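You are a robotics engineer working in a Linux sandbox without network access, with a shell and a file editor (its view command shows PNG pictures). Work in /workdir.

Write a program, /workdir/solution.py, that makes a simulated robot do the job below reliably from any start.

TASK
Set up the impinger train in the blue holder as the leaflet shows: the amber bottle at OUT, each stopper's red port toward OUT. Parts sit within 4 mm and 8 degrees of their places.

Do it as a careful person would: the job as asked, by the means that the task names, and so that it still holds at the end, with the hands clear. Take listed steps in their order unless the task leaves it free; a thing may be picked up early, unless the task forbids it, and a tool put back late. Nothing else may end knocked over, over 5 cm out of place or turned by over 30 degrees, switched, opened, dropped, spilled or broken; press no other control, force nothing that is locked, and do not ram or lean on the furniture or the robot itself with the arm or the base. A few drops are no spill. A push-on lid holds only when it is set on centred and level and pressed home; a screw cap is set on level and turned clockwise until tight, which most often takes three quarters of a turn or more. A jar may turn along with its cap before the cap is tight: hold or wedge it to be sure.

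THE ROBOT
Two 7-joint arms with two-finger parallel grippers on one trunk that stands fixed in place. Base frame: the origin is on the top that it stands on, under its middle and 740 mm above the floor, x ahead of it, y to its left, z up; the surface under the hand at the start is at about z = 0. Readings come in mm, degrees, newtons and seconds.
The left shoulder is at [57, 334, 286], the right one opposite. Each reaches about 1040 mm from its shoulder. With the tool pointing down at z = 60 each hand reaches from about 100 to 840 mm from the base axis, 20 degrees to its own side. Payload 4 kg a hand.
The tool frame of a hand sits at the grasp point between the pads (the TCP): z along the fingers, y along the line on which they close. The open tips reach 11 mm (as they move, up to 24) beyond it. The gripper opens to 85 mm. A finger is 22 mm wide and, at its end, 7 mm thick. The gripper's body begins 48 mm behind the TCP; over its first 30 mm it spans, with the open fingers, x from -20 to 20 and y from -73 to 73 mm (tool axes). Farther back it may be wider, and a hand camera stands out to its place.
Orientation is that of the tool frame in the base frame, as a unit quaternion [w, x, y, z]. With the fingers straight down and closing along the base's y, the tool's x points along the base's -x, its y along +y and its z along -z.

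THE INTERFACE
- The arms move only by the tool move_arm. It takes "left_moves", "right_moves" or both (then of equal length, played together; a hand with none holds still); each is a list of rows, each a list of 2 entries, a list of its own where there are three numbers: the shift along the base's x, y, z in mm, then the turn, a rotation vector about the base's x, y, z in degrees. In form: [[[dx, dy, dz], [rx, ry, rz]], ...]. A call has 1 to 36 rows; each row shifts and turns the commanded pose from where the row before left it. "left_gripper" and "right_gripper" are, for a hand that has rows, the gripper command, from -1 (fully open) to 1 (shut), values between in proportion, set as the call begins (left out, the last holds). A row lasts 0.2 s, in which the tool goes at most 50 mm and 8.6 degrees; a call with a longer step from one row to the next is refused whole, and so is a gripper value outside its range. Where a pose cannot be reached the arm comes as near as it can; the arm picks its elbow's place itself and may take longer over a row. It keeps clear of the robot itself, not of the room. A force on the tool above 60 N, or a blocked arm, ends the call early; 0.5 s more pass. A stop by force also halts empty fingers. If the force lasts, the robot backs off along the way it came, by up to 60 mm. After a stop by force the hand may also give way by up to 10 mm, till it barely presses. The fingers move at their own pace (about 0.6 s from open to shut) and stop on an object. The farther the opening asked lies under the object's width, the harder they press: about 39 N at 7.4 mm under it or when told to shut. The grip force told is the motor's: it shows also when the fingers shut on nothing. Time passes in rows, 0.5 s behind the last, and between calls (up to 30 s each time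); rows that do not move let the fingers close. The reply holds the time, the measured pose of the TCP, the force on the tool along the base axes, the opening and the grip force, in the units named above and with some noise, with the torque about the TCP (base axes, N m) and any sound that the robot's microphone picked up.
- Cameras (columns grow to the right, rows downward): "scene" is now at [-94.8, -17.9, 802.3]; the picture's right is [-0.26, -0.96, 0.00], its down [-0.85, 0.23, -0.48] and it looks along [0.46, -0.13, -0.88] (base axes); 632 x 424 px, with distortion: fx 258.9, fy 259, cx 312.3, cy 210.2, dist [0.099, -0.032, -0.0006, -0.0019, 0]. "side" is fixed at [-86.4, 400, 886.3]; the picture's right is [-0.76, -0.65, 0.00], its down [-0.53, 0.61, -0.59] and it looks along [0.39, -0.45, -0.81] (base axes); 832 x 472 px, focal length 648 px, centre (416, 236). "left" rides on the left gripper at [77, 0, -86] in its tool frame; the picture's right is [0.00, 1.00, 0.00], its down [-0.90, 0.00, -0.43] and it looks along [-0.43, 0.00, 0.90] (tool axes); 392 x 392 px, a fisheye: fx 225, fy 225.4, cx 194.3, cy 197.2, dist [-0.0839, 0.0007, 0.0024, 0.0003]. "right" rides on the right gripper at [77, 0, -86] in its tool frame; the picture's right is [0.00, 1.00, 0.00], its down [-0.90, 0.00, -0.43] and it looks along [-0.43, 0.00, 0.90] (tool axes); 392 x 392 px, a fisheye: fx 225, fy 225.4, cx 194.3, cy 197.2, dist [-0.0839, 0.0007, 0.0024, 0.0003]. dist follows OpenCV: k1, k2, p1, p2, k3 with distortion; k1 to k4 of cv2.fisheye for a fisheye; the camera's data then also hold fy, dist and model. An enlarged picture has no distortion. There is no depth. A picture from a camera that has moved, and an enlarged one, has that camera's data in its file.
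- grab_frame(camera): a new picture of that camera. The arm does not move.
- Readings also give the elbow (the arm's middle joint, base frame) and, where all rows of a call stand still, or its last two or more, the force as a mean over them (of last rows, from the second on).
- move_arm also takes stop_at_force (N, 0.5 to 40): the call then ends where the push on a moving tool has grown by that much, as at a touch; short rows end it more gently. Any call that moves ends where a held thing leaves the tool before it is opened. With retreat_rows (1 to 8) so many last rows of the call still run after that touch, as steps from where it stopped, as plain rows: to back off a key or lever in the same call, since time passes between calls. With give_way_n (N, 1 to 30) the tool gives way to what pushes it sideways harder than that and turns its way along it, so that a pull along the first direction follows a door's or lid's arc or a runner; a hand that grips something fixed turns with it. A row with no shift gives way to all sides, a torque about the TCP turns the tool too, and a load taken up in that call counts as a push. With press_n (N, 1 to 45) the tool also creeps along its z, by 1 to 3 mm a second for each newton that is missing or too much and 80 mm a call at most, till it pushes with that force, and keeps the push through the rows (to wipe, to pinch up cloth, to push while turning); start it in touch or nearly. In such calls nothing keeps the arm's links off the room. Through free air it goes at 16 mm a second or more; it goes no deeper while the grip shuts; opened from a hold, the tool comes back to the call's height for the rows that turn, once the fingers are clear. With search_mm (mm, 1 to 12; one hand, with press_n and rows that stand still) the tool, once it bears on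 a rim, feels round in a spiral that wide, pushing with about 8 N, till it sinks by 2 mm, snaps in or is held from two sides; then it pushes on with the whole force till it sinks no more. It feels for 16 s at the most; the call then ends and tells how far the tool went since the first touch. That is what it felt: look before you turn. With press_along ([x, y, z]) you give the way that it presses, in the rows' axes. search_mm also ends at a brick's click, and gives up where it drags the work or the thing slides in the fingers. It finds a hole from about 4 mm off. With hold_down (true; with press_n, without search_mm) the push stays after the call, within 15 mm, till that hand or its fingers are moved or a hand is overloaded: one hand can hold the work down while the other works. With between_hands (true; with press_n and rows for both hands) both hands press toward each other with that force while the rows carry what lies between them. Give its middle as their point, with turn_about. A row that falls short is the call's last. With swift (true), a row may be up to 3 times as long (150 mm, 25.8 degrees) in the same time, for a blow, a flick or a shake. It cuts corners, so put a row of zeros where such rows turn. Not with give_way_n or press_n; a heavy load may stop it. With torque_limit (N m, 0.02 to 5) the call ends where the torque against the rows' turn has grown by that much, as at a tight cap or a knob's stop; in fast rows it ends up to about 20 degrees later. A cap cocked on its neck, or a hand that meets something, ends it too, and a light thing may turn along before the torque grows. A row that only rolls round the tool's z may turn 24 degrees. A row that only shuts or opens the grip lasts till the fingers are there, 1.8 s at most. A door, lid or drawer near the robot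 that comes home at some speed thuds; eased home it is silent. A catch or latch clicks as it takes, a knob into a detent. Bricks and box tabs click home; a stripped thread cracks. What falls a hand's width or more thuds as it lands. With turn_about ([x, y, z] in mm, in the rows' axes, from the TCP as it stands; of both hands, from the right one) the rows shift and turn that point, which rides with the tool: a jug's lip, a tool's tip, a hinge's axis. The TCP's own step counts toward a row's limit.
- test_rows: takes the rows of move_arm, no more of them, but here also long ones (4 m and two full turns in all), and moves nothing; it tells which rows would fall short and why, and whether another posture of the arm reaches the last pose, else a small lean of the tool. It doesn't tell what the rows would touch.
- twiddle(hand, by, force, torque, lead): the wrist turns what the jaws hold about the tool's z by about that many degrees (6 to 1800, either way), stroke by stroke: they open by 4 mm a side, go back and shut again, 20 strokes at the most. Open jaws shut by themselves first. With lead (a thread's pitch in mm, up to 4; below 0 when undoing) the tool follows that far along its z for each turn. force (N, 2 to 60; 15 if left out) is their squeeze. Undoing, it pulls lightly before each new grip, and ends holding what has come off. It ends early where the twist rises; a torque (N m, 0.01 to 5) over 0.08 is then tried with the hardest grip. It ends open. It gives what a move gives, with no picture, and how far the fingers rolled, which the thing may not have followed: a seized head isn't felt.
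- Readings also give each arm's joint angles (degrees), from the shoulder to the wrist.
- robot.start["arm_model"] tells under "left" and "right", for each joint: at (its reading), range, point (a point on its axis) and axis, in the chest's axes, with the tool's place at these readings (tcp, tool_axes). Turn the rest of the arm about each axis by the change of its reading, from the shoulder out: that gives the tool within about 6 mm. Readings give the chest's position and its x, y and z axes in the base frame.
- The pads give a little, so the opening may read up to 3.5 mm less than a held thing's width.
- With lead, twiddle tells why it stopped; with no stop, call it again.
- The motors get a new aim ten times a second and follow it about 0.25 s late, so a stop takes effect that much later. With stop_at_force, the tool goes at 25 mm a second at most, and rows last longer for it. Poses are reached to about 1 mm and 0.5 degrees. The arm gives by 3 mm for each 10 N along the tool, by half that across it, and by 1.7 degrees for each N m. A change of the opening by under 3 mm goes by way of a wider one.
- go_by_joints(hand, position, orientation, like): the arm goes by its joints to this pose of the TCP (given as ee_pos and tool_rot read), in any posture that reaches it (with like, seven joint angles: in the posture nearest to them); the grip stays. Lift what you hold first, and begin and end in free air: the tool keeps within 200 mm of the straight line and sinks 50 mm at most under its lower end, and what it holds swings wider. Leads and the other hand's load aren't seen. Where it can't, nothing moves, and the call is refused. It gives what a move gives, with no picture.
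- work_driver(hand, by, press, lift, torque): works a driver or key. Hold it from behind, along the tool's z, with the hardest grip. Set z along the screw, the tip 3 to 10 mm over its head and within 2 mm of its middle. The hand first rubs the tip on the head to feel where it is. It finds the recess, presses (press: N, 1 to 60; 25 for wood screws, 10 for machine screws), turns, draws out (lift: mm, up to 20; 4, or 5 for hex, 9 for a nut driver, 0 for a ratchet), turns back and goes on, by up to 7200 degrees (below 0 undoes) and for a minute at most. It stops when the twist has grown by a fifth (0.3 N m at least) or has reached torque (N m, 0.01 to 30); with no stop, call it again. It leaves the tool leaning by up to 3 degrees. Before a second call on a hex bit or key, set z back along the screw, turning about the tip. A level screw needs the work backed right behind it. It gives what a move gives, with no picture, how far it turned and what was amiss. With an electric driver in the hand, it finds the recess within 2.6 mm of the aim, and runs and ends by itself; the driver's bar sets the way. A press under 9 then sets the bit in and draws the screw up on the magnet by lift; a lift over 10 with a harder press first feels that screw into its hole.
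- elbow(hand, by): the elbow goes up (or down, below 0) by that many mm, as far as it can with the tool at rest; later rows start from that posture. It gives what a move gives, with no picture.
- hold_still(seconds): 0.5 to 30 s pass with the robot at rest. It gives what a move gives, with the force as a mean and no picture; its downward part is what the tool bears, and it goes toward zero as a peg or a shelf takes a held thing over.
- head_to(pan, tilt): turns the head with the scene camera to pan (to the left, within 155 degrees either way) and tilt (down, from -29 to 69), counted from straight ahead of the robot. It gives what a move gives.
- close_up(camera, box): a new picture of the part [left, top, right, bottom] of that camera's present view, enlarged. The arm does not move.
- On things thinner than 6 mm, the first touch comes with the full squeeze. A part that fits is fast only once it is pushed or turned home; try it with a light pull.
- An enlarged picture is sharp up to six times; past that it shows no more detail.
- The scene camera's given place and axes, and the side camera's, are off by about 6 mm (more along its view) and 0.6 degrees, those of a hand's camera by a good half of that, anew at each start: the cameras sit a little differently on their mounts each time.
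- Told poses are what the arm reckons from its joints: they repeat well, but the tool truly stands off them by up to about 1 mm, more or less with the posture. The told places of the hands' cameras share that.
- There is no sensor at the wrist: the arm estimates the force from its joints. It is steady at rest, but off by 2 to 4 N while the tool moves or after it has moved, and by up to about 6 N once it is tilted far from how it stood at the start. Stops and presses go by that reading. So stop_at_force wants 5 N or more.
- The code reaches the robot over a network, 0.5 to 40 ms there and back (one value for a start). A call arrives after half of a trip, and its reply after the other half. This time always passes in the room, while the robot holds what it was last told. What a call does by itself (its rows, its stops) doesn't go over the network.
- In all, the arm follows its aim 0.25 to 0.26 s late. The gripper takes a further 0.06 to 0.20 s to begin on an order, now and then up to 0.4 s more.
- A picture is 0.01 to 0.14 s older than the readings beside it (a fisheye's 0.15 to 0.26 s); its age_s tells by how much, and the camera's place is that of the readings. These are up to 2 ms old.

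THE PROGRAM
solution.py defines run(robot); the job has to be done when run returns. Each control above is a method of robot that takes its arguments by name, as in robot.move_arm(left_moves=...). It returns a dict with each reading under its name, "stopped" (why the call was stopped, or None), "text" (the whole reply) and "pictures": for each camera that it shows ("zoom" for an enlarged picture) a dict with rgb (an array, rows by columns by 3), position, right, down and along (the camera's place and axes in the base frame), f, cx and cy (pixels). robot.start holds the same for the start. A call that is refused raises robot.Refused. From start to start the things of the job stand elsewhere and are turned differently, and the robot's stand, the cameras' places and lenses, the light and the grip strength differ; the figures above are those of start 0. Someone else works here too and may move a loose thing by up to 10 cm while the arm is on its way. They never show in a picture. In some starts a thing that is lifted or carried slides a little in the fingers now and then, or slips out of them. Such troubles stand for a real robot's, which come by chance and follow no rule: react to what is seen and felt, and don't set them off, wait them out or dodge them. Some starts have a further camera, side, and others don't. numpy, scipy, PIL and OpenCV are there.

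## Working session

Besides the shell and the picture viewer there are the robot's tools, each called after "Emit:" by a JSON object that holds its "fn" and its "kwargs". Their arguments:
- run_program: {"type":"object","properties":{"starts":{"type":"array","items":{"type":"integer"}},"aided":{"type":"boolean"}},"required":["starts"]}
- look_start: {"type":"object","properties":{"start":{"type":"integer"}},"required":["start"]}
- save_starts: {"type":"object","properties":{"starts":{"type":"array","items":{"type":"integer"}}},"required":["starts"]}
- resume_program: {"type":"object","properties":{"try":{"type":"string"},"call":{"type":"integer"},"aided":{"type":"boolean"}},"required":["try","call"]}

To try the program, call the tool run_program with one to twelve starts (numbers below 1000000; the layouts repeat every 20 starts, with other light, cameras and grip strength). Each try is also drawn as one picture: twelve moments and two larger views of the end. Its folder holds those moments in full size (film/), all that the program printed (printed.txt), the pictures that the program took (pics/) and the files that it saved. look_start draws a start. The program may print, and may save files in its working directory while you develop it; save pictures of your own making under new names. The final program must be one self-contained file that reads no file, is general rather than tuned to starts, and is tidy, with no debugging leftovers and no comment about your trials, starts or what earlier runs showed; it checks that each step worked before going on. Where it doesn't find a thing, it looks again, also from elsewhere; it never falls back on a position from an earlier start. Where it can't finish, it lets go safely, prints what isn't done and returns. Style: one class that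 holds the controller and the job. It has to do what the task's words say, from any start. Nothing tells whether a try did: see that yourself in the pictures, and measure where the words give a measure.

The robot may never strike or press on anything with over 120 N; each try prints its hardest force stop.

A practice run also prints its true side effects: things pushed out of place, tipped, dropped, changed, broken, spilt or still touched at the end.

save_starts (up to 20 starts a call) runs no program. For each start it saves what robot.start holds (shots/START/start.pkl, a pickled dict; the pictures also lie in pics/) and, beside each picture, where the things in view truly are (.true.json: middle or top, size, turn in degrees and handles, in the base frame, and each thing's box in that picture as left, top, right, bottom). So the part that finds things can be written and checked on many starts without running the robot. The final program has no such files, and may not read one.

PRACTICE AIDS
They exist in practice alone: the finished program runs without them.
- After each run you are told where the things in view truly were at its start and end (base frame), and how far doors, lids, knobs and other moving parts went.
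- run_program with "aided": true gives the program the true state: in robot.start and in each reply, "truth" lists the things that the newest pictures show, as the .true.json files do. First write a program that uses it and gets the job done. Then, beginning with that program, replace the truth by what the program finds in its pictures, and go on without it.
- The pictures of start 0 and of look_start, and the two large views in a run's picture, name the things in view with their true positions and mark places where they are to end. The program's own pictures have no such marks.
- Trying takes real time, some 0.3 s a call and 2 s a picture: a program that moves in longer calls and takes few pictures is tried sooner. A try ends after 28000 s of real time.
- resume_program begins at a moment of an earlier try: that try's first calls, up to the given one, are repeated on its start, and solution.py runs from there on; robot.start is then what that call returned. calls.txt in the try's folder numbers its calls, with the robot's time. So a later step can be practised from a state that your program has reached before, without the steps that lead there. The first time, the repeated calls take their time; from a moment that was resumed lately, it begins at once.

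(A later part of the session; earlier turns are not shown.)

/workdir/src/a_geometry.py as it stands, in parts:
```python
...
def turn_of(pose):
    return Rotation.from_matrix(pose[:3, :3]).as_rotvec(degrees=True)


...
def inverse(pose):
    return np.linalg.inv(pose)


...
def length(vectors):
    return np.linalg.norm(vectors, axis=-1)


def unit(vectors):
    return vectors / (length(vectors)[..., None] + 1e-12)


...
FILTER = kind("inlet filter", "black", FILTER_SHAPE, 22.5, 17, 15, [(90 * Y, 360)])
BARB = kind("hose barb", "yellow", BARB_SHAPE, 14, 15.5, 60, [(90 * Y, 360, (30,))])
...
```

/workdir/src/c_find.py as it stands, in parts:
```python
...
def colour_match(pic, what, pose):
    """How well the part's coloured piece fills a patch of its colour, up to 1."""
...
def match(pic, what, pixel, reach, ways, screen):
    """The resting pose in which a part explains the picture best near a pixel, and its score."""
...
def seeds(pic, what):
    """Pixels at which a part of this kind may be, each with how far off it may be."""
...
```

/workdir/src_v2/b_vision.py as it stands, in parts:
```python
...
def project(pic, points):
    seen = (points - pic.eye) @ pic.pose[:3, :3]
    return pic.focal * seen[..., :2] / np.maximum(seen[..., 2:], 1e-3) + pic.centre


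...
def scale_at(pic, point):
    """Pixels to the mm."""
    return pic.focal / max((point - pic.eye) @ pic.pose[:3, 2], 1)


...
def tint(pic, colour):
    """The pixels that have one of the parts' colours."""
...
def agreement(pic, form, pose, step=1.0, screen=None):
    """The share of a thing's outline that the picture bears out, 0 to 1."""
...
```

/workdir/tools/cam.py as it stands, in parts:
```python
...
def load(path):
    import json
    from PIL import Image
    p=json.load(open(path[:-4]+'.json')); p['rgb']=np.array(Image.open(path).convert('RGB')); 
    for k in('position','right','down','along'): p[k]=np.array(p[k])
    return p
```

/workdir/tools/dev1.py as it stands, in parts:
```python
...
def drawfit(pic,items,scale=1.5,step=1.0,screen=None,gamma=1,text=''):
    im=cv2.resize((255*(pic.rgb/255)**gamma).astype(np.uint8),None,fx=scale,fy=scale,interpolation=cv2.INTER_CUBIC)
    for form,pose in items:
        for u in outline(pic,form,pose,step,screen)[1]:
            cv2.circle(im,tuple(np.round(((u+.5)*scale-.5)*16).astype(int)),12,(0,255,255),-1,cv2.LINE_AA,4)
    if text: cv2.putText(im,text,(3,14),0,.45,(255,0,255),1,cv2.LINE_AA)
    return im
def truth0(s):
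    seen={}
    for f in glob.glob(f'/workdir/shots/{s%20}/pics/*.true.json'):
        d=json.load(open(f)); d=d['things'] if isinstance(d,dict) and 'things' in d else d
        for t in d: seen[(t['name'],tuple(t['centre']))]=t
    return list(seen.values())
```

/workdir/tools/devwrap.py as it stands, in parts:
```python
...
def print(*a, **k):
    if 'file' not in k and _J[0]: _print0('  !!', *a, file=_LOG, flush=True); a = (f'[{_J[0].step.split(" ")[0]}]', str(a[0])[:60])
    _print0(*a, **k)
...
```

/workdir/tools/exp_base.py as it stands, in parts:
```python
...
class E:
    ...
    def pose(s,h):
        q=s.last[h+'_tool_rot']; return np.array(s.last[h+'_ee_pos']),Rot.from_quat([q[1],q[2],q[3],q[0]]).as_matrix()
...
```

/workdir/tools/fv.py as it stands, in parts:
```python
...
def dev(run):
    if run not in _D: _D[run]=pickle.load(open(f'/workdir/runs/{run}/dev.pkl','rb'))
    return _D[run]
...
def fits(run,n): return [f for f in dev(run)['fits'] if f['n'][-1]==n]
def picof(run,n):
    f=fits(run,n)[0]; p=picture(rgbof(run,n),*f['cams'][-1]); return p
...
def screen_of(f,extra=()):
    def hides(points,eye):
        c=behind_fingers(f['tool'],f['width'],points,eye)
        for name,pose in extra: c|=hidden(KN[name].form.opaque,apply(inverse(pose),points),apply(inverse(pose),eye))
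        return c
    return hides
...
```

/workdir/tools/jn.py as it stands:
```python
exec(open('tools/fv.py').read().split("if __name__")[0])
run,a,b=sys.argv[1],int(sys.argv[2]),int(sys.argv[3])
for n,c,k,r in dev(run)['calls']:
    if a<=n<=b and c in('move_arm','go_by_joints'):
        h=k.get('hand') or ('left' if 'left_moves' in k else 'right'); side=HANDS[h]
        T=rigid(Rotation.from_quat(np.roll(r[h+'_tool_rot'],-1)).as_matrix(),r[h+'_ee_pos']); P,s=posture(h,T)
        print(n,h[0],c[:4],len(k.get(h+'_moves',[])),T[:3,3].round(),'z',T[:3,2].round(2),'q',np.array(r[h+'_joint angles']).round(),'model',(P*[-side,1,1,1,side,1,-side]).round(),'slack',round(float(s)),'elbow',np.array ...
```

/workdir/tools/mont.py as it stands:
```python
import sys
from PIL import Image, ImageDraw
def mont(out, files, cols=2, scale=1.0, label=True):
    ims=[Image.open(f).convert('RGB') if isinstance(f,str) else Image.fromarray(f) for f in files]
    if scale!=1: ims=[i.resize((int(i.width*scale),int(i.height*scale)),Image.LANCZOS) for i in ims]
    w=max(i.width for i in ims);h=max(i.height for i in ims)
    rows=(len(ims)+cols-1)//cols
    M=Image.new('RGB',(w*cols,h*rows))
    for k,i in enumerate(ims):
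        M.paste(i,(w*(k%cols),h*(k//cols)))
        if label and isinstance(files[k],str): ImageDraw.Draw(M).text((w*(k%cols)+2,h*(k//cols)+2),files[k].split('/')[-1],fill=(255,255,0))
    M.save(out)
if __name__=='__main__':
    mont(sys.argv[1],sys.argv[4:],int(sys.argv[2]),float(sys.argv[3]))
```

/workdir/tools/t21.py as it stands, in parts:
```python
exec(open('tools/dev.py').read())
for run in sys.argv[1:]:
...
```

```bash
cd /workdir && python3 tools/t22.py tmp/cg2.pkl 009_start{13,14,15,16,18,19} 008_start{19,7} ; cat > tools/t23.py <<'E'
exec(open('tools/dev.py').read())
np.set_printoptions(precision=1)
R=pickle.load(open('tmp/cg1.pkl','rb'))+pickle.load(open('tmp/cg2.pkl','rb'))
print(len(R),sum('slid' in r for r in R))
for r in sorted(R,key=lambda r:r['name']):
    if 'slid' in r and (r['better']>r['score']+.045 or r['score']<.42):
        d=inverse(r['pose']@r['frame'])@r['slid']@r['frame']; a=(r['pose']@r['frame'])[:3,3]; b=(r['slid']@r['frame'])[:3,3]; ray=unit(a-r['eye'])
        print(f"{r['run'][2:]:10s}{r['n']:4d} {r['name'][:10]:10s} {r['score']:.2f} {r['better']:.2f} d{d[:3,3]} r{turn_of(d)} along {(b-a)@ray:.1f} across {length(np.cross(b-a,ray)):.1f} e0{r['e0']} e1{r['e1']} e2{r['e2']}".replace('  ',' '))
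from collections import defaultdict
S=defaultdict(list)
for r in R: S[r['name']].append([r['score'],length(r['e0'][:2]),length(r['e1'][:2])])
for k in S: print(k,len(S[k]),np.nanpercentile(S[k],[5,50,95],axis=0).round(2).T.tolist())
E
python3 tools/t23.py 2>&1 | cut -c1-200
```

```text
645 506
9_start16 128 amber bott 0.47 0.83 d[ 2.3 -0.1 7. ] r[-0.2 -0.4 -0. ] along -4.4 across 5.9 e0[-0.6 -1.1 -6.8] e1[-1.2 1.9 -6.7] e2[-1.  1.3 0.2]
9_start16 131 amber bott 0.40 0.83 d[ 2.8 -0.1 7. ] r[-0.1 -0.3 0. ] along -4.2 across 6.3 e0[ 0.2 -1.7 -7. ] e1[-0.3 0.9 -7.1] e2[-0.4 1.2 0. ]
9_start16 133 amber bott 0.49 0.81 d[ 2.8 -0.1 6.5] r[-0.3 -0.1 -0. ] along -3.7 across 6.0 e0[-0.6 -1.9 -6.8] e1[-0.9 0.5 -6.9] e2[-1.  0.9 -0.3]
9_start3  68 clear bott 0.30 0.60 d[ -1.2  0.9 -29.3] r[ 0.4 -1.6 0. ] along 18.5 across 22.7 e0[nan nan nan] e1[nan nan nan] e2[-2.5 -0.4 0.8]
9_start3  71 clear bott 0.28 0.61 d[ -1.6  0.7 -29.2] r[ 0.2 -1.5 0. ] along 18.2 across 22.9 e0[nan nan nan] e1[nan nan nan] e2[-2.2 0.5 1.1]
9_start3  73 clear bott 0.25 0.61 d[ -1.7  0.9 -28.9] r[ 0.4 -1.4 -0. ] along 17.9 across 22.7 e0[nan nan nan] e1[nan nan nan] e2[-2.2 0.6 0.8]
9_start5  86 clear bott 0.45 0.52 d[-0.5 0.8 0.6] r[-0.2 -0.9 -0. ] along -0.8 across 0.8 e0[0.6 0.1 0.2] e1[ 0.4 -0.8 0.2] e2[ 0.1 -0.4 0.8]
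8_start3  82 clear bott 0.49 0.54 d[-0.6 0.5 1.7] r[ 0.3 -0.5 0. ] along -1.6 across 1.0 e0[-0.9 0.8 -0.2] e1[-2.  0.9 -0.3] e2[-1.1 0.  1.5]
8_start3  84 clear bott 0.50 0.56 d[-0.8 0.7 2. ] r[ 0.2 -0.1 0. ] along -1.9 across 1.2 e0[-1.3 0.1 -0.9] e1[-2.6 0.2 -1. ] e2[-1.4 -1.  1.1]
8_start20  67 clear bott 0.23 0.64 d[ -0.8 -1.4 -21.6] r[-1.1 -0.9 -0. ] along 16.3 across 14.2 e0[nan nan nan] e1[nan nan nan] e2[ 0.8 0.8 -0.3]
8_start20  70 clear bott 0.23 0.61 d[ -0.4 -1.7 -21.7] r[-0.7 -0.9 -0. ] along 16.7 across 14.0 e0[nan nan nan] e1[nan nan nan] e2[ 0.5 1.3 -1. ]
8_start20  72 clear bott 0.23 0.62 d[ -0.7 -1.8 -21. ] r[-1. -0.5 -0. ] along 16.0 across 13.7 e0[nan nan nan] e1[nan nan nan] e2[ 0.6 0.4 -0.2]
9_start13  84 clear bott 0.46 0.56 d[ 3.5 0.2 -1.1] r[-0.1 -1.2 -0. ] along 3.0 across 2.2 e0[ 1. -0.9 -0.1] e1[-0.3 1.4 -0.5] e2[-1.1 2.4 -1.2]
9_start8  252 dip tube  0.53 0.59 d[ 2.3 -1.4 -2.1] r[-0.2 1.9 0. ] along 3.1 across 1.5 e0[-0.1 -1.8 0.4] e1[ 1.5 -0.6 0.3] e2[ 1.4 -1.2 -1.6]
8_start20 260 dip tube  0.50 0.55 d[ 9. -0.6 -8.6] r[ 0. -5.4 0. ] along 12.3 across 1.9 e0[-0.2 -0.2 0.1] e1[1. 0.9 0. ] e2[nan nan nan]
8_start20 266 dip tube  0.51 0.57 d[ 9.6 -1.2 -9. ] r[ 0.2 -4.6 0. ] along 12.9 across 2.5 e0[ 0.3 -1.7 0.4] e1[ 1.9 -0.1 0.3] e2[nan nan nan]
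8_start20 292 dip tube  0.51 0.56 d[ 8.7 -0.8 -7.9] r[ 0. -5. 0.] along 11.6 across 2.3 e0[-0. -1.1 0. ] e1[ 1.2 0.4 -0.1] e2[nan nan nan]
8_start20 296 dip tube  0.46 0.52 d[ 9.1 -0.9 -9. ] r[ 0. -5.4 -0. ] along 12.7 across 2.0 e0[ 0.1 -1.6 0.4] e1[ 1.7 -1.3 0.3] e2[nan nan nan]
8_start20 298 dip tube  0.52 0.57 d[ 7.5 -1.1 -7.5] r[ 0.3 -4.4 0. ] along 10.5 across 1.9 e0[-0.1 -1.5 0.6] e1[ 1.4 -1.4 0.5] e2[nan nan nan]
8_start20 308 dip tube  0.61 0.67 d[ 2.8 0.1 -4.3] r[-0.4 -0.1 0. ] along 5.1 across 0.5 e0[ 2.4 -0.  0.4] e1[1.3 0.2 0.4] e2[-0.4 0.2 -3.9]
9_start1  304 glass bend 0.59 0.65 d[ 1.6 -0.9 -1.9] r[ 1.4 5. -0.2] along 2.4 across 0.9 e0[ 0.1 -0.8 -0.3] e1[ 0.9 -0.8 -0.4] e2[ 0.7 -0.4 -2.1]
9_start3  296 glass bend 0.60 0.65 d[ 2.1 0.6 -1.7] r[-0.9 5.4 -0.3] along 2.6 across 0.8 e0[-1.1 -0.7 -0.4] e1[-1.6 -0.2 -0.4] e2[-1.5 0.1 -2. ]
9_start4  292 glass bend 0.52 0.58 d[ 0.5 0.3 -1.6] r[-0.6 8.9 0.2] along 1.6 across 0.6 e0[-0.5 0.3 -0.6] e1[-0.6 -1.1 -0.7] e2[-0.6 -1.3 -2. ]
9_start5  276 glass bend 0.57 0.63 d[ 0.9 0.9 -1. ] r[-0.8 -0.1 1.3] along 1.4 across 0.9 e0[ 0.1 -0.8 -0.3] e1[-0.1 -0.3 -0.4] e2[-0.6 0.2 -1.3]
9_start5  292 glass bend 0.46 0.54 d[ 7.2 -0.4 1.2] r[ 0.7 -19.4 -0.5] along 6.2 across 3.9 e0[ 0.8 -2.2 -0.2] e1[-0.2 -1.8 -0.3] e2[nan nan nan]
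9_start5  309 glass bend 0.51 0.59 d[ 6.5 -1. -6.6] r[ 1.4 -2.8 -0.5] along 9.2 across 1.2 e0[ 0.  0.1 -0.1] e1[-1.  1.4 -0.3] e2[nan nan nan]
9_start5  312 glass bend 0.54 0.62 d[ 6.5 -0.9 -5.2] r[ 1.4 -2.3 -0.2] along 8.3 across 1.1 e0[-0.3 -0.1 -0.6] e1[-0.8 1.5 -0.4] e2[nan nan nan]
9_start8  298 glass bend 0.56 0.70 d[ 1.9 -1.3 -2.8] r[ 1.3 -0.2 -0.8] along 3.4 across 1.3 e0[ 1.1 -1.1 0.6] e1[ 2. -0.2 0.6] e2[ 2.1 0.9 -2.2]
9_start8  316 glass bend 0.51 0.61 d[ 2.3 -1.1 -2. ] r[ 0.5 -0.3 0. ] along 3.0 across 1.3 e0[ 0.6 -1.4 0. ] e1[ 1.8 -0.9 -0.1] e2[ 1.7 0.9 -2. ]
9_start8  335 glass bend 0.56 0.64 d[ 3.1 -1.1 -2.9] r[-2.2 0.1 -0.9] along 4.2 across 1.2 e0[ 0.4 -3.  0.6] e1[ 2.1 -1.3 0.6] e2[ 2.  0. -2.3]
9_start8  337 glass bend 0.58 0.65 d[ 3. -1.6 -2.2] r[-2.1 -0.1 -0.9] along 3.7 across 1.7 e0[ 0.3 -4.  0.4] e1[ 2.4 -1.9 0.2] e2[ 2.2 -1. -1.9]
8_start3  268 glass bend 0.41 0.61 d[ 0.9 0.6 -1. ] r[-9.2 -0. -0.4] along 1.4 across 0.5 e0[-3.3 1.1 -1.1] e1[-4.  1. -1.1] e2[-1.6 2. -1.9]
8_start3  271 glass bend 0.39 0.60 d[ 1.3 1.3 -1. ] r[-9.4 4.3 1.2] along 1.5 across 1.5 e0[-3.3 0.6 -0.4] e1[-2.8 1.8 -0.4] e2[-2.5 1. -1.1]
8_start3  273 glass bend 0.32 0.62 d[ 0.8 1.7 -0.4] r[-9.  0.2 1.7] along 0.6 across 1.8 e0[-3.4 0.4 -1.1] e1[-3.9 2.1 -0.9] e2[-2.9 1.2 -1.1]
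8_start3  287 glass bend 0.38 0.56 d[-0.1 0.8 -1.3] r[10.3 -3.2 -0.2] along 0.9 across 1.2 e0[ 1.3 1.5 -0.5] e1[ 0.7 3.6 -0.5] e2[-2.  2.1 -1.6]
8_start3  292 glass bend 0.46 0.62 d[ 0.7 -0.4 -1.3] r[ 9.7 -0. -0.9] along 1.4 across 0.7 e0[-2.7 -0.6 0.3] e1[-2.9 -0.1 0.4] e2[-1.1 -1.3 -1. ]
8_start3  294 glass bend 0.45 0.64 d[ 0.3 -0.5 -1. ] r[10.1 -0.3 -0.9] along 0.8 across 0.8 e0[-2.8 -0.4 0.6] e1[-4.2 0.4 1.1] e2[-1.1 -0.7 -0.4]
8_start2  318 glass bend 0.44 0.55 d[ 1.9 -0.3 -2.5] r[-10.7  5.1  0.1] along 3.1 across 0.2 e0[-3.2 -2. -1.2] e1[-2.2 0. -1.2] e2[-0.6 -1.2 -3.5]
8_start2  321 glass bend 0.28 0.59 d[ 2.2 0.1 -2.7] r[-11.7  5.1 -0.1] along 3.4 across 0.6 e0[-2.8 -1.5 -0.5] e1[-2.7 -2.3 -0.5] e2[-1. -0.2 -3. ]
8_start2  323 glass bend 0.34 0.58 d[ 2.2 -0.4 -2.6] r[-11.6  3.4 -1. ] along 3.4 across 0.2 e0[-2.8 -2.2 -0.1] e1[-1.7 -2.6 -0.4] e2[-0.7 -0.6 -2.8]
8_start2  345 glass bend 0.52 0.57 d[ 1.2 0. -2.7] r[ 0.8 -0.2 0.2] along 2.9 across 0.7 e0[ 0.1 -0.8 0.6] e1[-0.1 -0.7 0.6] e2[-0.1 0.5 -2.1]
8_start2  361 glass bend 0.57 0.62 d[ 1.5 0.2 -2.9] r[ 0.4 0.1 -0. ] along 3.2 across 0.6 e0[ 0.1 -0.7 -0.4] e1[ 0.3 -0.5 -0.4] e2[-0.1 0.8 -3.3]
8_start2  367 glass bend 0.53 0.57 d[ 1.5 0.1 -2.8] r[ 0.2 0.1 -0.5] along 3.1 across 0.5 e0[ 0.4 -1.  0.5] e1[ 0.3 -0.8 0.5] e2[ 0.2 0.5 -2.3]
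8_start2  373 glass bend 0.54 0.59 d[ 1.5 0.2 -2.9] r[ 0.7 0. -0. ] along 3.2 across 0.6 e0[ 0.4 -0.7 0.2] e1[ 0.4 -0.6 0.2] e2[ 0.  0.8 -2.7]
8_start2  385 glass bend 0.57 0.63 d[ 1.6 0.1 -3.1] r[ 0.9 -0.2 0.1] along 3.4 across 0.6 e0[ 0.8 -0.5 -0.7] e1[ 0.5 -0.3 -0.7] e2[ 0.2 1.1 -3.8]
9_start15 313 glass bend 0.62 0.69 d[ 2. -1.1 -3.2] r[-0.3 0.6 -1.7] along 3.8 across 1.1 e0[-0.2 0.4 0.1] e1[ 0.4 0.7 -0.3] e2[-0.5 2.1 -3.3]
9_start15 315 glass bend 0.57 0.64 d[ 1.2 -1. -2.5] r[-0.2 -0.3 -1.6] along 2.8 across 1.1 e0[-0.5 0.6 0.1] e1[-0.4 0.6 -0. ] e2[-0.5 1.7 -2.6]
9_start16 284 glass bend 0.50 0.63 d[-0.6 0.9 -1.4] r[-5.5 0.1 0.6] along 0.7 across 1.6 e0[-0.7 -0. -0.4] e1[ 0. -1.2 -0.4] e2[-0.6 -0.6 -1.7]
9_start16 317 glass bend 0.44 0.61 d[ 1.1 0.6 -1.1] r[-7.6 -0.1 0.4] along 1.6 across 0.6 e0[-2.4 0.4 -1. ] e1[-0.4 1.2 -1.1] e2[-1.1 1.4 -2. ]
9_start16 322 glass bend 0.35 0.58 d[ 1.2 -0. -1.3] r[-7.6 0.1 0.2] along 1.7 across 0.2 e0[-2. -0.5 -0.5] e1[-1. -0.5 -0.7] e2[-0.4 0.6 -1.9]
9_start14 377 hose barb 0.42 0.50 d[10.3 0.6 -0. ] r[ 0.1 -2.1 0.6] along 10.3 across 0.9 e0[nan nan nan] e1[nan nan nan] e2[nan nan nan]
9_start14 380 hose barb 0.39 0.50 d[-1.2 0.4 0.2] r[ 0.9 -4.8 4.1] along -1.2 across 0.4 e0[nan nan nan] e1[nan nan nan] e2[nan nan nan]
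9_start14 382 hose barb 0.46 0.54 d[-2.4 0.6 0.3] r[0.5 4.3 5.4] along -2.4 across 0.6 e0[nan nan nan] e1[nan nan nan] e2[nan nan nan]
9_start14 385 hose barb 0.40 0.45 d[ 0.6 0.8 -0.5] r[ 0.4 -2.8 0.7] along 0.7 across 0.9 e0[nan nan nan] e1[nan nan nan] e2[nan nan nan]
9_start14 388 hose barb 0.41 0.43 d[-1.9 0.1 -0.3] r[ 0.1 -2.8 1. ] along -1.8 across 0.5 e0[nan nan nan] e1[nan nan nan] e2[nan nan nan]
9_start14 390 hose barb 0.45 0.53 d[-0.9 -0.3 0.3] r[1. 5. 4.5] along -1.0 across 0.3 e0[nan nan nan] e1[nan nan nan] e2[nan nan nan]
9_start14 403 hose barb 0.45 0.50 d[0.2 0.9 0. ] r[ 0.2 -2.1 0.3] along 0.4 across 0.8 e0[nan nan nan] e1[nan nan nan] e2[nan nan nan]
  return fnb._ureduce(a,

9_start16 356 hose barb 0.56 0.63 d[ 6.5 0.5 -4.8] r[0.2 5.1 0.3] along 8.0 across 1.4 e0[nan nan nan] e1[nan nan nan] e2[nan nan nan]
9_start16 358 hose barb 0.49 0.59 d[ 5.9 0.8 -4.6] r[0.2 4.9 0.2] along 7.4 across 1.3 e0[nan nan nan] e1[nan nan nan] e2[nan nan nan]
9_start13 441 inlet filt 0.56 0.68 d[ 5.  0.6 -2.4] r[ 0.6 -0.4 -0. ] along 5.3 across 1.8 e0[ 0.3 -1.4 0.6] e1[-1.2 1.2 0.5] e2[-1.6 3.3 -1.8]
9_start13 443 inlet filt 0.57 0.64 d[ 4.  0.7 -1.6] r[ 0.9 -0.1 -0. ] along 4.0 across 1.7 e0[ 0.7 -1.4 -0. ] e1[-0.8 0.9 -0.3] e2[-1.  2.2 -1.7]
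9_start19 347 inlet filt 0.61 0.67 d[5. 0.2 0.7] r[1.4 3.1 0. ] along 5.0 across 0.7 e0[-0.2 -1.5 2.3] e1[-1.1 -1.7 0.2] e2[-2.3 -2.3 -1.9]
9_start19 365 inlet filt 0.57 0.66 d[0.6 1.1 6.1] r[-0.1 2.7 0. ] along -6.1 across 1.2 e0[ 0.7 -0.2 -2.5] e1[-0.4 -0.7 -2.4] e2[-0.5 -0.4 3.6]
9_start19 368 inlet filt 0.54 0.63 d[0.4 0.8 3. ] r[-0.9 -0.2 0. ] along -3.0 across 0.8 e0[ 0.1 -0.7 -2.3] e1[-0.7 -0.8 -2.2] e2[-0.6 -0.8 0.7]
9_start19 370 inlet filt 0.56 0.67 d[0.4 0.8 3.1] r[-1. -0.3 0. ] along -3.2 across 0.8 e0[-0.3 -0.2 -1.8] e1[-1.4 -0.6 -1.7] e2[-1.1 -0.3 1.3]
9_start4  138 stopper  0.61 0.67 d[ 3.7 -0.2 -2.2] r[-0.1 -0.3 -1.4] along 4.0 across 1.6 e0[-1.5 -0.4 -0.5] e1[-2.5 1.6 -0.9] e2[-3.2 2.9 -2.7]
9_start4  140 stopper  0.58 0.63 d[ 2.8 0.1 -1.6] r[ 0.2 -0.3 -1.8] along 3.0 across 1.3 e0[-0.4 0.6 -0.4] e1[-1.4 2.2 -0.9] e2[-1.9 3. -2.1]
9_start4  154 stopper  0.56 0.72 d[ 1.5 0.5 -2.9] r[-0.5 -0.3 1.5] along 3.2 across 0.8 e0[-1.2 1.6 0.3] e1[-2.2 1.2 -0. ] e2[-1.8 3.1 -2.6]
9_start4  156 stopper  0.62 0.70 d[ 1.3 0.8 -2. ] r[-0.5 -0.4 2.3] along 2.4 across 0.8 e0[-1.1 2.2 -0.1] e1[-1.8 2.4 -0.7] e2[-1.9 3.5 -2.1]
9_start4  171 stopper  0.59 0.68 d[ 3.  0.1 -2.4] r[-0.2 -0.1 -0.8] along 3.7 across 0.9 e0[-1.2 1.2 -0. ] e1[-2.1 2.3 -0.5] e2[-2.8 3.7 -2.4]
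9_start4  188 stopper  0.59 0.66 d[ 3.6 0.5 -2. ] r[ 0.2 -0.  0.4] along 3.7 across 1.7 e0[-1.1 -0.5 -0.3] e1[-1.2 2. -0.8] e2[-0.6 3.1 -2.3]
9_start5  136 stopper  0.57 0.63 d[ 2.4 -0.5 -2. ] r[ 0.1 -0.1 -1.3] along 3.1 across 0.9 e0[-0.2 -0.5 -0.3] e1[-0.3 0.9 -0.7] e2[-1.  1.9 -2.3]
9_start5  153 stopper  0.58 0.65 d[ 2.6 -0.1 -1.8] r[-0.3 -0.2 -0.8] along 3.0 across 1.0 e0[ 0.5 0.1 -0.5] e1[ 0.2 1.6 -1. ] e2[-0.2 2.6 -2.3]
9_start8  152 stopper  0.60 0.67 d[ 2.5 -1.4 -1.9] r[0.2 0.1 2. ] along 3.1 across 1.4 e0[-0. -1.2 -0.2] e1[ 1.8 -1.1 -0.5] e2[ 2.4 0.2 -2.1]
9_start8  154 stopper  0.54 0.63 d[ 2. -1.5 -1.7] r[-0. -0.3 3.2] along 2.6 across 1.6 e0[ 0.1 -0.6 0.6] e1[ 2. -0.8 0.4] e2[ 2.5 0.2 -1.1]
9_start8  169 stopper  0.56 0.64 d[ 1.6 -1.7 -2.2] r[ 0.1 -0.1 0.7] along 2.6 across 1.7 e0[ 0.3 -0.1 0.7] e1[ 1.8 -0.6 0.5] e2[ 2.4 1. -1.5]
9_start8  171 stopper  0.53 0.62 d[ 0.9 -1.5 -1.9] r[-0.1 -0.5 2.1] along 1.9 across 1.7 e0[ 0.5 -0.2 0.7] e1[ 1.9 -1.  0.7] e2[ 2.2 0.2 -1.2]
9_start8  190 stopper  0.47 0.54 d[ 2.8 -0.6 -1.9] r[0.5 1.5 6.8] along 3.4 across 0.6 e0[ 0.4 -0.9 0.9] e1[ 1.3 -1.4 0.7] e2[ 3.2 -0.8 -1. ]
9_start8  192 stopper  0.50 0.58 d[ 3. -1. -2.2] r[0.8 2.1 7.2] along 3.7 across 1.0 e0[-0.3 -0.8 1.2] e1[ 0.8 -1.8 1.1] e2[ 2.9 -1.1 -0.9]
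9_start10 137 stopper  0.57 0.67 d[ 2.7 -1.9 -2.7] r[ 0.2 -0.2 -2.6] along 3.7 across 2.0 e0[ 1.3 -1.4 0.2] e1[ 2.2 0.2 -0.3] e2[ 1.6 1.9 -2.4]
9_start10 139 stopper  0.59 0.65 d[ 1.8 -1.6 -1.6] r[ 0.  0. -0.4] along 2.4 across 1.6 e0[ 1.7 -1.3 0. ] e1[ 2.4 0.4 -0.6] e2[ 2.  1.1 -1.6]
9_start13 138 stopper  0.64 0.70 d[ 0.5 0.3 -1.7] r[-0.2 -0.1 -1.6] along 1.7 across 0.7 e0[-0.4 0.  0.7] e1[-0.5 -0.6 0.3] e2[-0.9 0.3 -1. ]
9_start13 156 stopper  0.52 0.65 d[ 3.3 0. -3.2] r[ 0.1 -0.2 -3.2] along 4.5 across 0.8 e0[-0.1 0.1 0. ] e1[-1.1 0.9 -0.4] e2[-1.7 3. -3.2]
9_start13 159 stopper  0.51 0.66 d[ 3.1 0. -3.2] r[-0.1 -0.2 -2. ] along 4.4 across 0.6 e0[0.3 0.4 0.2] e1[-0.7 0.8 -0.2] e2[-1.6 2.8 -3. ]
9_start13 161 stopper  0.55 0.65 d[ 2.4 0.1 -2.2] r[-0.1 -0.2 -1.8] along 3.2 across 0.7 e0[ 0.1 0.6 -0.1] e1[-0.8 1.4 -0.6] e2[-1.4 2.5 -2.3]
9_start13 176 stopper  0.53 0.67 d[ 2.8 0.2 -3.1] r[-0.4 -0.4 -1.4] along 4.2 across 0.5 e0[-0.1 0.6 -0.1] e1[-0.9 1. -0.5] e2[-1.7 3. -3.2]
9_start13 178 stopper  0.57 0.64 d[ 1.4 0.1 -1.9] r[-0.3 -0.3 -1.3] along 2.4 across 0.1 e0[-0.3 0.8 -0.2] e1[-0.6 1. -0.7] e2[-1.2 1.9 -2.1]
9_start14 139 stopper  0.56 0.62 d[ 1.2 -1. -2. ] r[-0.1 0.2 -0.8] along 2.3 across 1.1 e0[-0.6 0.4 0.1] e1[ 0.3 1. -0.3] e2[-0.3 2. -1.9]
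9_start14 155 stopper  0.50 0.58 d[ 4.5 -0.4 -2.2] r[-0.1 0. -1.2] along 4.5 across 2.3 e0[ 0.5 -1.5 0. ] e1[ 0.7 1.7 -0.4] e2[ 0.9 3.1 -2.1]
9_start15 142 stopper  0.65 0.70 d[ 2.6 -1.2 -2. ] r[-0. -0.4 -2.2] along 3.2 across 1.4 e0[ 1. -1.  0.3] e1[ 0.7 0.8 -0.2] e2[ 0.1 1.7 -1.7]
9_start15 178 stopper  0.62 0.67 d[ 3.6 -1.5 -1.6] r[-0.1 -0.2 -1.9] along 3.8 across 1.9 e0[ 0.3 -0.9 0. ] e1[ 0.2 1.9 -0.3] e2[-0.2 3. -1.6]
9_start18 139 stopper  0.60 0.65 d[ 1.1 -0.5 -1.8] r[ 0. -0.1 -2.9] along 2.1 across 0.6 e0[ 0. -0.5 0.1] e1[ 0.3 -0.1 -0.2] e2[-0.1 0.8 -1.7]
9_start19 159 stopper  0.59 0.70 d[ 3.  0.7 -2.5] r[-0.4 -0.  1.4] along 3.8 across 1.1 e0[ 0.7 -0.2 0.7] e1[-0.3 1.4 0.3] e2[ 0.  2.9 -1.8]
9_start19 161 stopper  0.60 0.68 d[ 2.9 0.8 -1.8] r[-0.3 -0.2 2.2] along 3.2 across 1.4 e0[-0.2 -0.3 0.2] e1[-0.7 1.6 -0.5] e2[-0.9 2.5 -1.6]
9_start19 176 stopper  0.59 0.66 d[ 2. -0. -2.] r[ 0.1 -0.3 -1.4] along 2.8 across 0.4 e0[0.5 0.4 0.2] e1[ 0.1 1.1 -0.3] e2[-0.4 2.2 -1.8]
8_start19 140 stopper  0.61 0.67 d[ 2.9 0.7 -1.7] r[-0.3 -0.2 1.2] along 3.1 across 1.3 e0[-0. -0.5 0.3] e1[-0.7 1.4 -0.3] e2[-0.5 2.4 -1.5]
8_start19 158 stopper  0.61 0.68 d[ 1. -0.5 -2. ] r[ 0.1 -0.4 -2.5] along 2.2 across 0.7 e0[-0.8 1. -0.2] e1[-0.3 1. -0.7] e2[-0.9 2.1 -2.2]
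8_start19 160 stopper  0.60 0.64 d[ 0.9 -0.2 -1.3] r[-0.1 -0.4 -1.9] along 1.6 across 0.2 e0[-0.2 1.5 0.4] e1[-0.2 1.7 -0.2] e2[-0.5 2.3 -0.9]
8_start19 181 stopper  0.58 0.65 d[ 3.1 0.5 -1.8] r[0.2 0. 0.3] along 3.5 across 0.9 e0[-0.4 -0.3 -0.2] e1[-0.6 1.4 -0.6] e2[-0.1 2.8 -2. ]
8_start19 183 stopper  0.59 0.64 d[ 2.  0.8 -1.2] r[ 0.2 -0.4 0.5] along 2.3 across 0.9 e0[-0.3 0.3 0.4] e1[-0.6 1.7 0.1] e2[-0.4 2.4 -0.8]
8_start19 200 stopper  0.60 0.65 d[ 1.2 0.1 -1.6] r[ 0.2 -0.3 -1.1] along 2.0 across 0.1 e0[0.2 1.1 0. ] e1[-0.  1.2 -0.5] e2[-0.5 2.1 -1.6]
8_start7  172 stopper  0.62 0.68 d[ 1. -0.7 -1.8] r[-0.2 -0.1 -1. ] along 2.0 across 0.8 e0[-0.6 1.7 -0.4] e1[-0.  2. -0.8] e2[-0.4 2.9 -2.2]
8_start7  189 stopper  0.60 0.66 d[ 1.3 -0.4 -2.1] r[-0.  0. -1.2] along 2.4 across 0.5 e0[-0.6 0.8 -0. ] e1[-0.3 0.8 -0.4] e2[-0.9 2.1 -2.1]
8_start7  191 stopper  0.61 0.66 d[ 0.6 -0.4 -1.2] r[-0.2 -0.1 -1.2] along 1.3 across 0.4 e0[-0.9 0.9 -0.1] e1[-0.7 1.2 -0.6] e2[-0.9 1.6 -1.3]
clear bottle 104 [[0.32, 0.56, 0.65], [0.27, 0.88, 2.28], [0.6, 1.44, 2.62]]
amber bottle 49 [[0.57, 0.74, 0.77], [0.11, 0.66, 2.09], [0.36, 1.21, 2.26]]
stopper 140 [[0.54, 0.63, 0.69], [0.32, 0.86, 2.78], [0.45, 1.65, 2.88]]
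dip tube 178 [[0.48, 0.55, 0.75], [0.32, 0.94, 2.01], [0.65, 1.52, 2.67]]
glass bend 121 [[0.41, 0.57, 0.66], [0.23, 1.03, 3.12], [0.45, 1.35, 3.1]]
inlet filter 23 [[0.54, 0.59, 0.66], [0.37, 1.1, 2.49], [0.8, 1.63, 2.62]]
hose barb 30 [[0.41, 0.49, 0.63], [nan, nan, nan], [nan, nan, nan]]
```

```bash
cd /workdir && grep -n "REFUSED" runs/009_*/log.txt | cut -c1-330 | head -4; grep -c "go_b" runs/009_*/log.txt | tr '\n' ' '; n=$(grep -m1 "REFUSED" runs/009_start1/log.txt | cut -d' ' -f1); python3 tools/jn.py 009_start1 $((n-22)) $((n+2)) | cut -c1-200; python3 - <<'E'
import pickle,glob
for run in ('007_start0','007_start6','009_start1'):
    D=pickle.load(open(f'/workdir/runs/{run}/dev.pkl','rb'))
    T=[r['truth'] for n,c,k,r in D['calls'] if len(r.get('truth',[]))>=12]
    print(run,[(t['name'],t['centre'],t['tilt']) for t in T[-1] if t['centre'][2]>52 and t['tilt']>1])
E
```

```text
runs/009_start1/log.txt:409:320 go_by_joints REFUSED it found no way there; nothing moved
runs/009_start1/log.txt:413:322 go_by_joints REFUSED it found no way there; nothing moved
runs/009_start1/log.txt:417:324 go_by_joints REFUSED it found no way there; nothing moved
runs/009_start1/log.txt:421:326 go_by_joints REFUSED it found no way there; nothing moved
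runs/009_start1/log.txt:22 runs/009_start10/log.txt:2 runs/009_start13/log.txt:4 runs/009_start14/log.txt:4 runs/009_start15/log.txt:5 runs/009_start16/log.txt:3 runs/009_start18/log.txt:9 runs/009_start19/log.txt:4 runs/009_start3/log.txt:3 runs/009_start4/log.txt:3 runs/009_start5/log.txt:3 runs/009_start8/log.txt:3 299 r move 13 [ 409. -248.   48.] z [-0. -0. -1.] q [ 44.  38.  44. 124. -47.  37. -70.] model [  13.   33.    0.  122.    0.   25. -116.] slack 17 elbow [ 255. -150.  612.] 
301 r move 4 [ 410. -248.   48.] z [-0. -0. -1.] q [ 44.  38.  44. 123. -47.  37. -70.] model [  13.   33.    0.  122.    0.   25. -116.] slack 17 elbow [ 255. -150.  612.] 
302 r move 6 [ 410. -248.   87.] z [-0. -0. -1.] q [ 49.  34.  50. 122. -39.  42. -76.] model [  13.   27.    0.  120.    0.   33. -116.] slack 23 elbow [ 223. -155.  632.] 
303 r move 11 [ 316. -266.  236.] z [ 0. -0. -1.] q [  84.   -6.   66.  123.    6.   60. -111.] model [  14.   -1.    0.  122.    0.   59. -104.] slack 21 elbow [  65. -368.  705.] 
305 r move 24 [ 314. -310.  187.] z [ 0.02 -0.02 -1.  ] q [ 82.   2.  80. 132.  -2.  47. -89.] model [  6.   2.   0. 130.   1.  47. -95.] slack 13 elbow [  74. -310.  706.] 
307 r move 23 [ 316. -310.  170.] z [ 0.02 -0.   -1.  ] q [ 72.   9.  76. 133. -12.  44. -76.] model [  5.   5.   0. 132.   0.  43. -94.] slack 11 elbow [  91. -268.  701.] stopped in row 17 (right ha
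308 r move 3 [ 315. -310.  169.] z [ 0.02 -0.   -1.  ] q [ 72.   8.  76. 133. -11.  44. -76.] model [  5.   4.   0. 132.   0.  42. -93.] slack 11 elbow [  90. -270.  701.] 
309 r move 7 [ 314. -310.  209.] z [ 0.02 -0.   -1.  ] q [  81.   -7.   73.  129.    9.   53. -102.] model [  5.  -0.   0. 127.   0.  52. -93.] slack 16 elbow [  63. -376.  704.] 
311 r move 24 [ 198. -717.  250.] z [ 0.  0. -1.] q [ 64. -65.  68.  98.  61. 106.  88.] model [-70.  17.   0.  97.  -0.  66. 150.] slack 10 elbow [-100. -673.  470.] 
313 r move 31 [ 205. -696.   88.] z [-0.  0. -1.] q [ 71. -43. 123. 116.  48.  49. -77.] model [-68.  30.   0. 114.   0.  36. -33.] slack 28 elbow [ -17. -601.  599.] 
315 r move 13 [ 204. -697.   48.] z [-0.  0. -1.] q [ 74. -47. 128. 117.  54.  44. -81.] model [-69.  35.   0. 116.   0.  29. -32.] slack 21 elbow [  -7. -626.  578.] 
317 r move 4 [ 204. -697.   48.] z [-0.  0. -1.] q [ 74. -47. 128. 117.  54.  44. -81.] model [-69.  35.   0. 116.   0.  29. -32.] slack 21 elbow [  -7. -626.  578.] 
318 r move 6 [ 204. -696.   88.] z [-0.  0. -1.] q [ 71. -43. 123. 116.  49.  50. -76.] model [-68.  30.   0. 114.   0.  36. -32.] slack 28 elbow [ -18. -602.  598.] 
319 r move 12 [ 204. -697.  340.] z [-0.  0. -1.] q [ 56. -26. 101.  89.  25.  86. -57.] model [-69.  12.   0.  87.   0.  81. -32.] slack 29 elbow [ -27. -485.  668.] 
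321 r move 1 [ 204. -697.  340.] z [-0.  0. -1.] q [ 56. -26. 101.  89.  25.  86. -57.] model [-69.  12.   0.  88.   0.  81. -32.] slack 29 elbow [ -27. -485.  668.] 
007_start0 [('clear impinger bottle', [315.0, -78.0, 56.0], 2), ('impinger stopper', [318.0, -12.0, 114.0], 3), ('impinger stopper', [315.0, -76.0, 114.0], 2), ('dip tube', [314.0, -71.0, 77.0], 6), ('clear impinger bottle', [316.0, -15.0, 57.0], 3), ('dip tube', [317.0, -5.0, 76.0], 3)]
007_start6 [('glass bend', [315.0, -109.0, 142.0], 6)]
009_start1 [('glass bend', [203.0, -697.0, 312.0], 3)]
```

```bash
cd /workdir && cat > tools/t24.py <<'E'
exec(open('tools/fv.py').read().split("if __name__")[0])
ims=[]
for run,n,what,pt in (('009_start8',361,BARB,(462,-260)),('009_start8',372,BARB,(462,-260)),('009_start18',339,FILTER,None),('009_start13',320,FILTER,None)):
    D=dev(run); f=fits(run,n)[0]; pic=picof(run,n)
    if pt is None: pt=[t['centre'][:2] for t in truth0(int(run.split('start')[1])) if 'filter' in t['name']][0]
    px=project(pic,np.array([*pt,what.mark[2]]))
    S=seeds(pic,what); print(run,n,'px',px,'scale',scale_at(pic,np.array([*pt,20])),'eye',pic.eye,'seeds',[(s[0].round(),s[1]) for s in S if length(s[0]-px)<40], f['fixtures'][1][1][:3,3])
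    m=match(pic,what,px,8,what.rests,screen_of(f)); print(m.score,m.pose[:3,3],m.pose[2,2],agreement(pic,what.form,m.pose,1.5),colour_match(pic,what,m.pose))
    x,y=px.astype(int); x=np.clip(x,60,332); y=np.clip(y,60,332)
    im=drawfit(pic,[(what.form,m.pose)],4,2.5)[4*(y-60):4*(y+60),4*(x-60):4*(x+60)]
    mk=cv2.resize(np.dstack([tint(pic,what.colour)*255]*3).astype(np.uint8)[y-60:y+60,x-60:x+60],None,fx=4,fy=4,interpolation=0)
    ims+=[im,mk]
mont('tmp/a.png',ims,4)
E
python3 tools/t24.py
```

```text
009_start8 361 px [194.2  216.81] scale 1.309179901877242 eye [ 446.42 -316.91  328.58] seeds [(array([192., 213.]), 8)] [459.09 -15.12   0.  ]
0.27016992528483763 [ 461.14 -260.02    0.  ] 1.0 0.4525346248521031 0.3283582089552239
009_start8 372 px [196.2  215.04] scale 1.3099406405362293 eye [ 451.22 -314.91  329.48] seeds [(array([193., 211.]), 8)] [459.09 -15.12   0.  ]
0.2554564379749556 [ 461.93 -259.99    0.  ] 1.0 0.46116067452172427 0.3046683046683047
009_start18 339 px [193.29 223.72] scale 1.2847328405658491 eye [374.09 -41.67 340.88] seeds [] [471.09 -48.8   -0.  ]
0.330257683536825 [307.58 -37.91   0.  ] 0.9999999999999999 0.5209499539706856 0.348674041644075
009_start13 320 px [192.21 217.44] scale 1.2788189660240552 eye [ 219.75 -138.75  327.13] seeds [(array([216., 223.]), 7)] [535.48 -86.16  -0.  ]
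0.7000797620111685 [ 270.3  -132.08   -0.  ] 1.0 0.7000797620111685 0.8000229121319739
```

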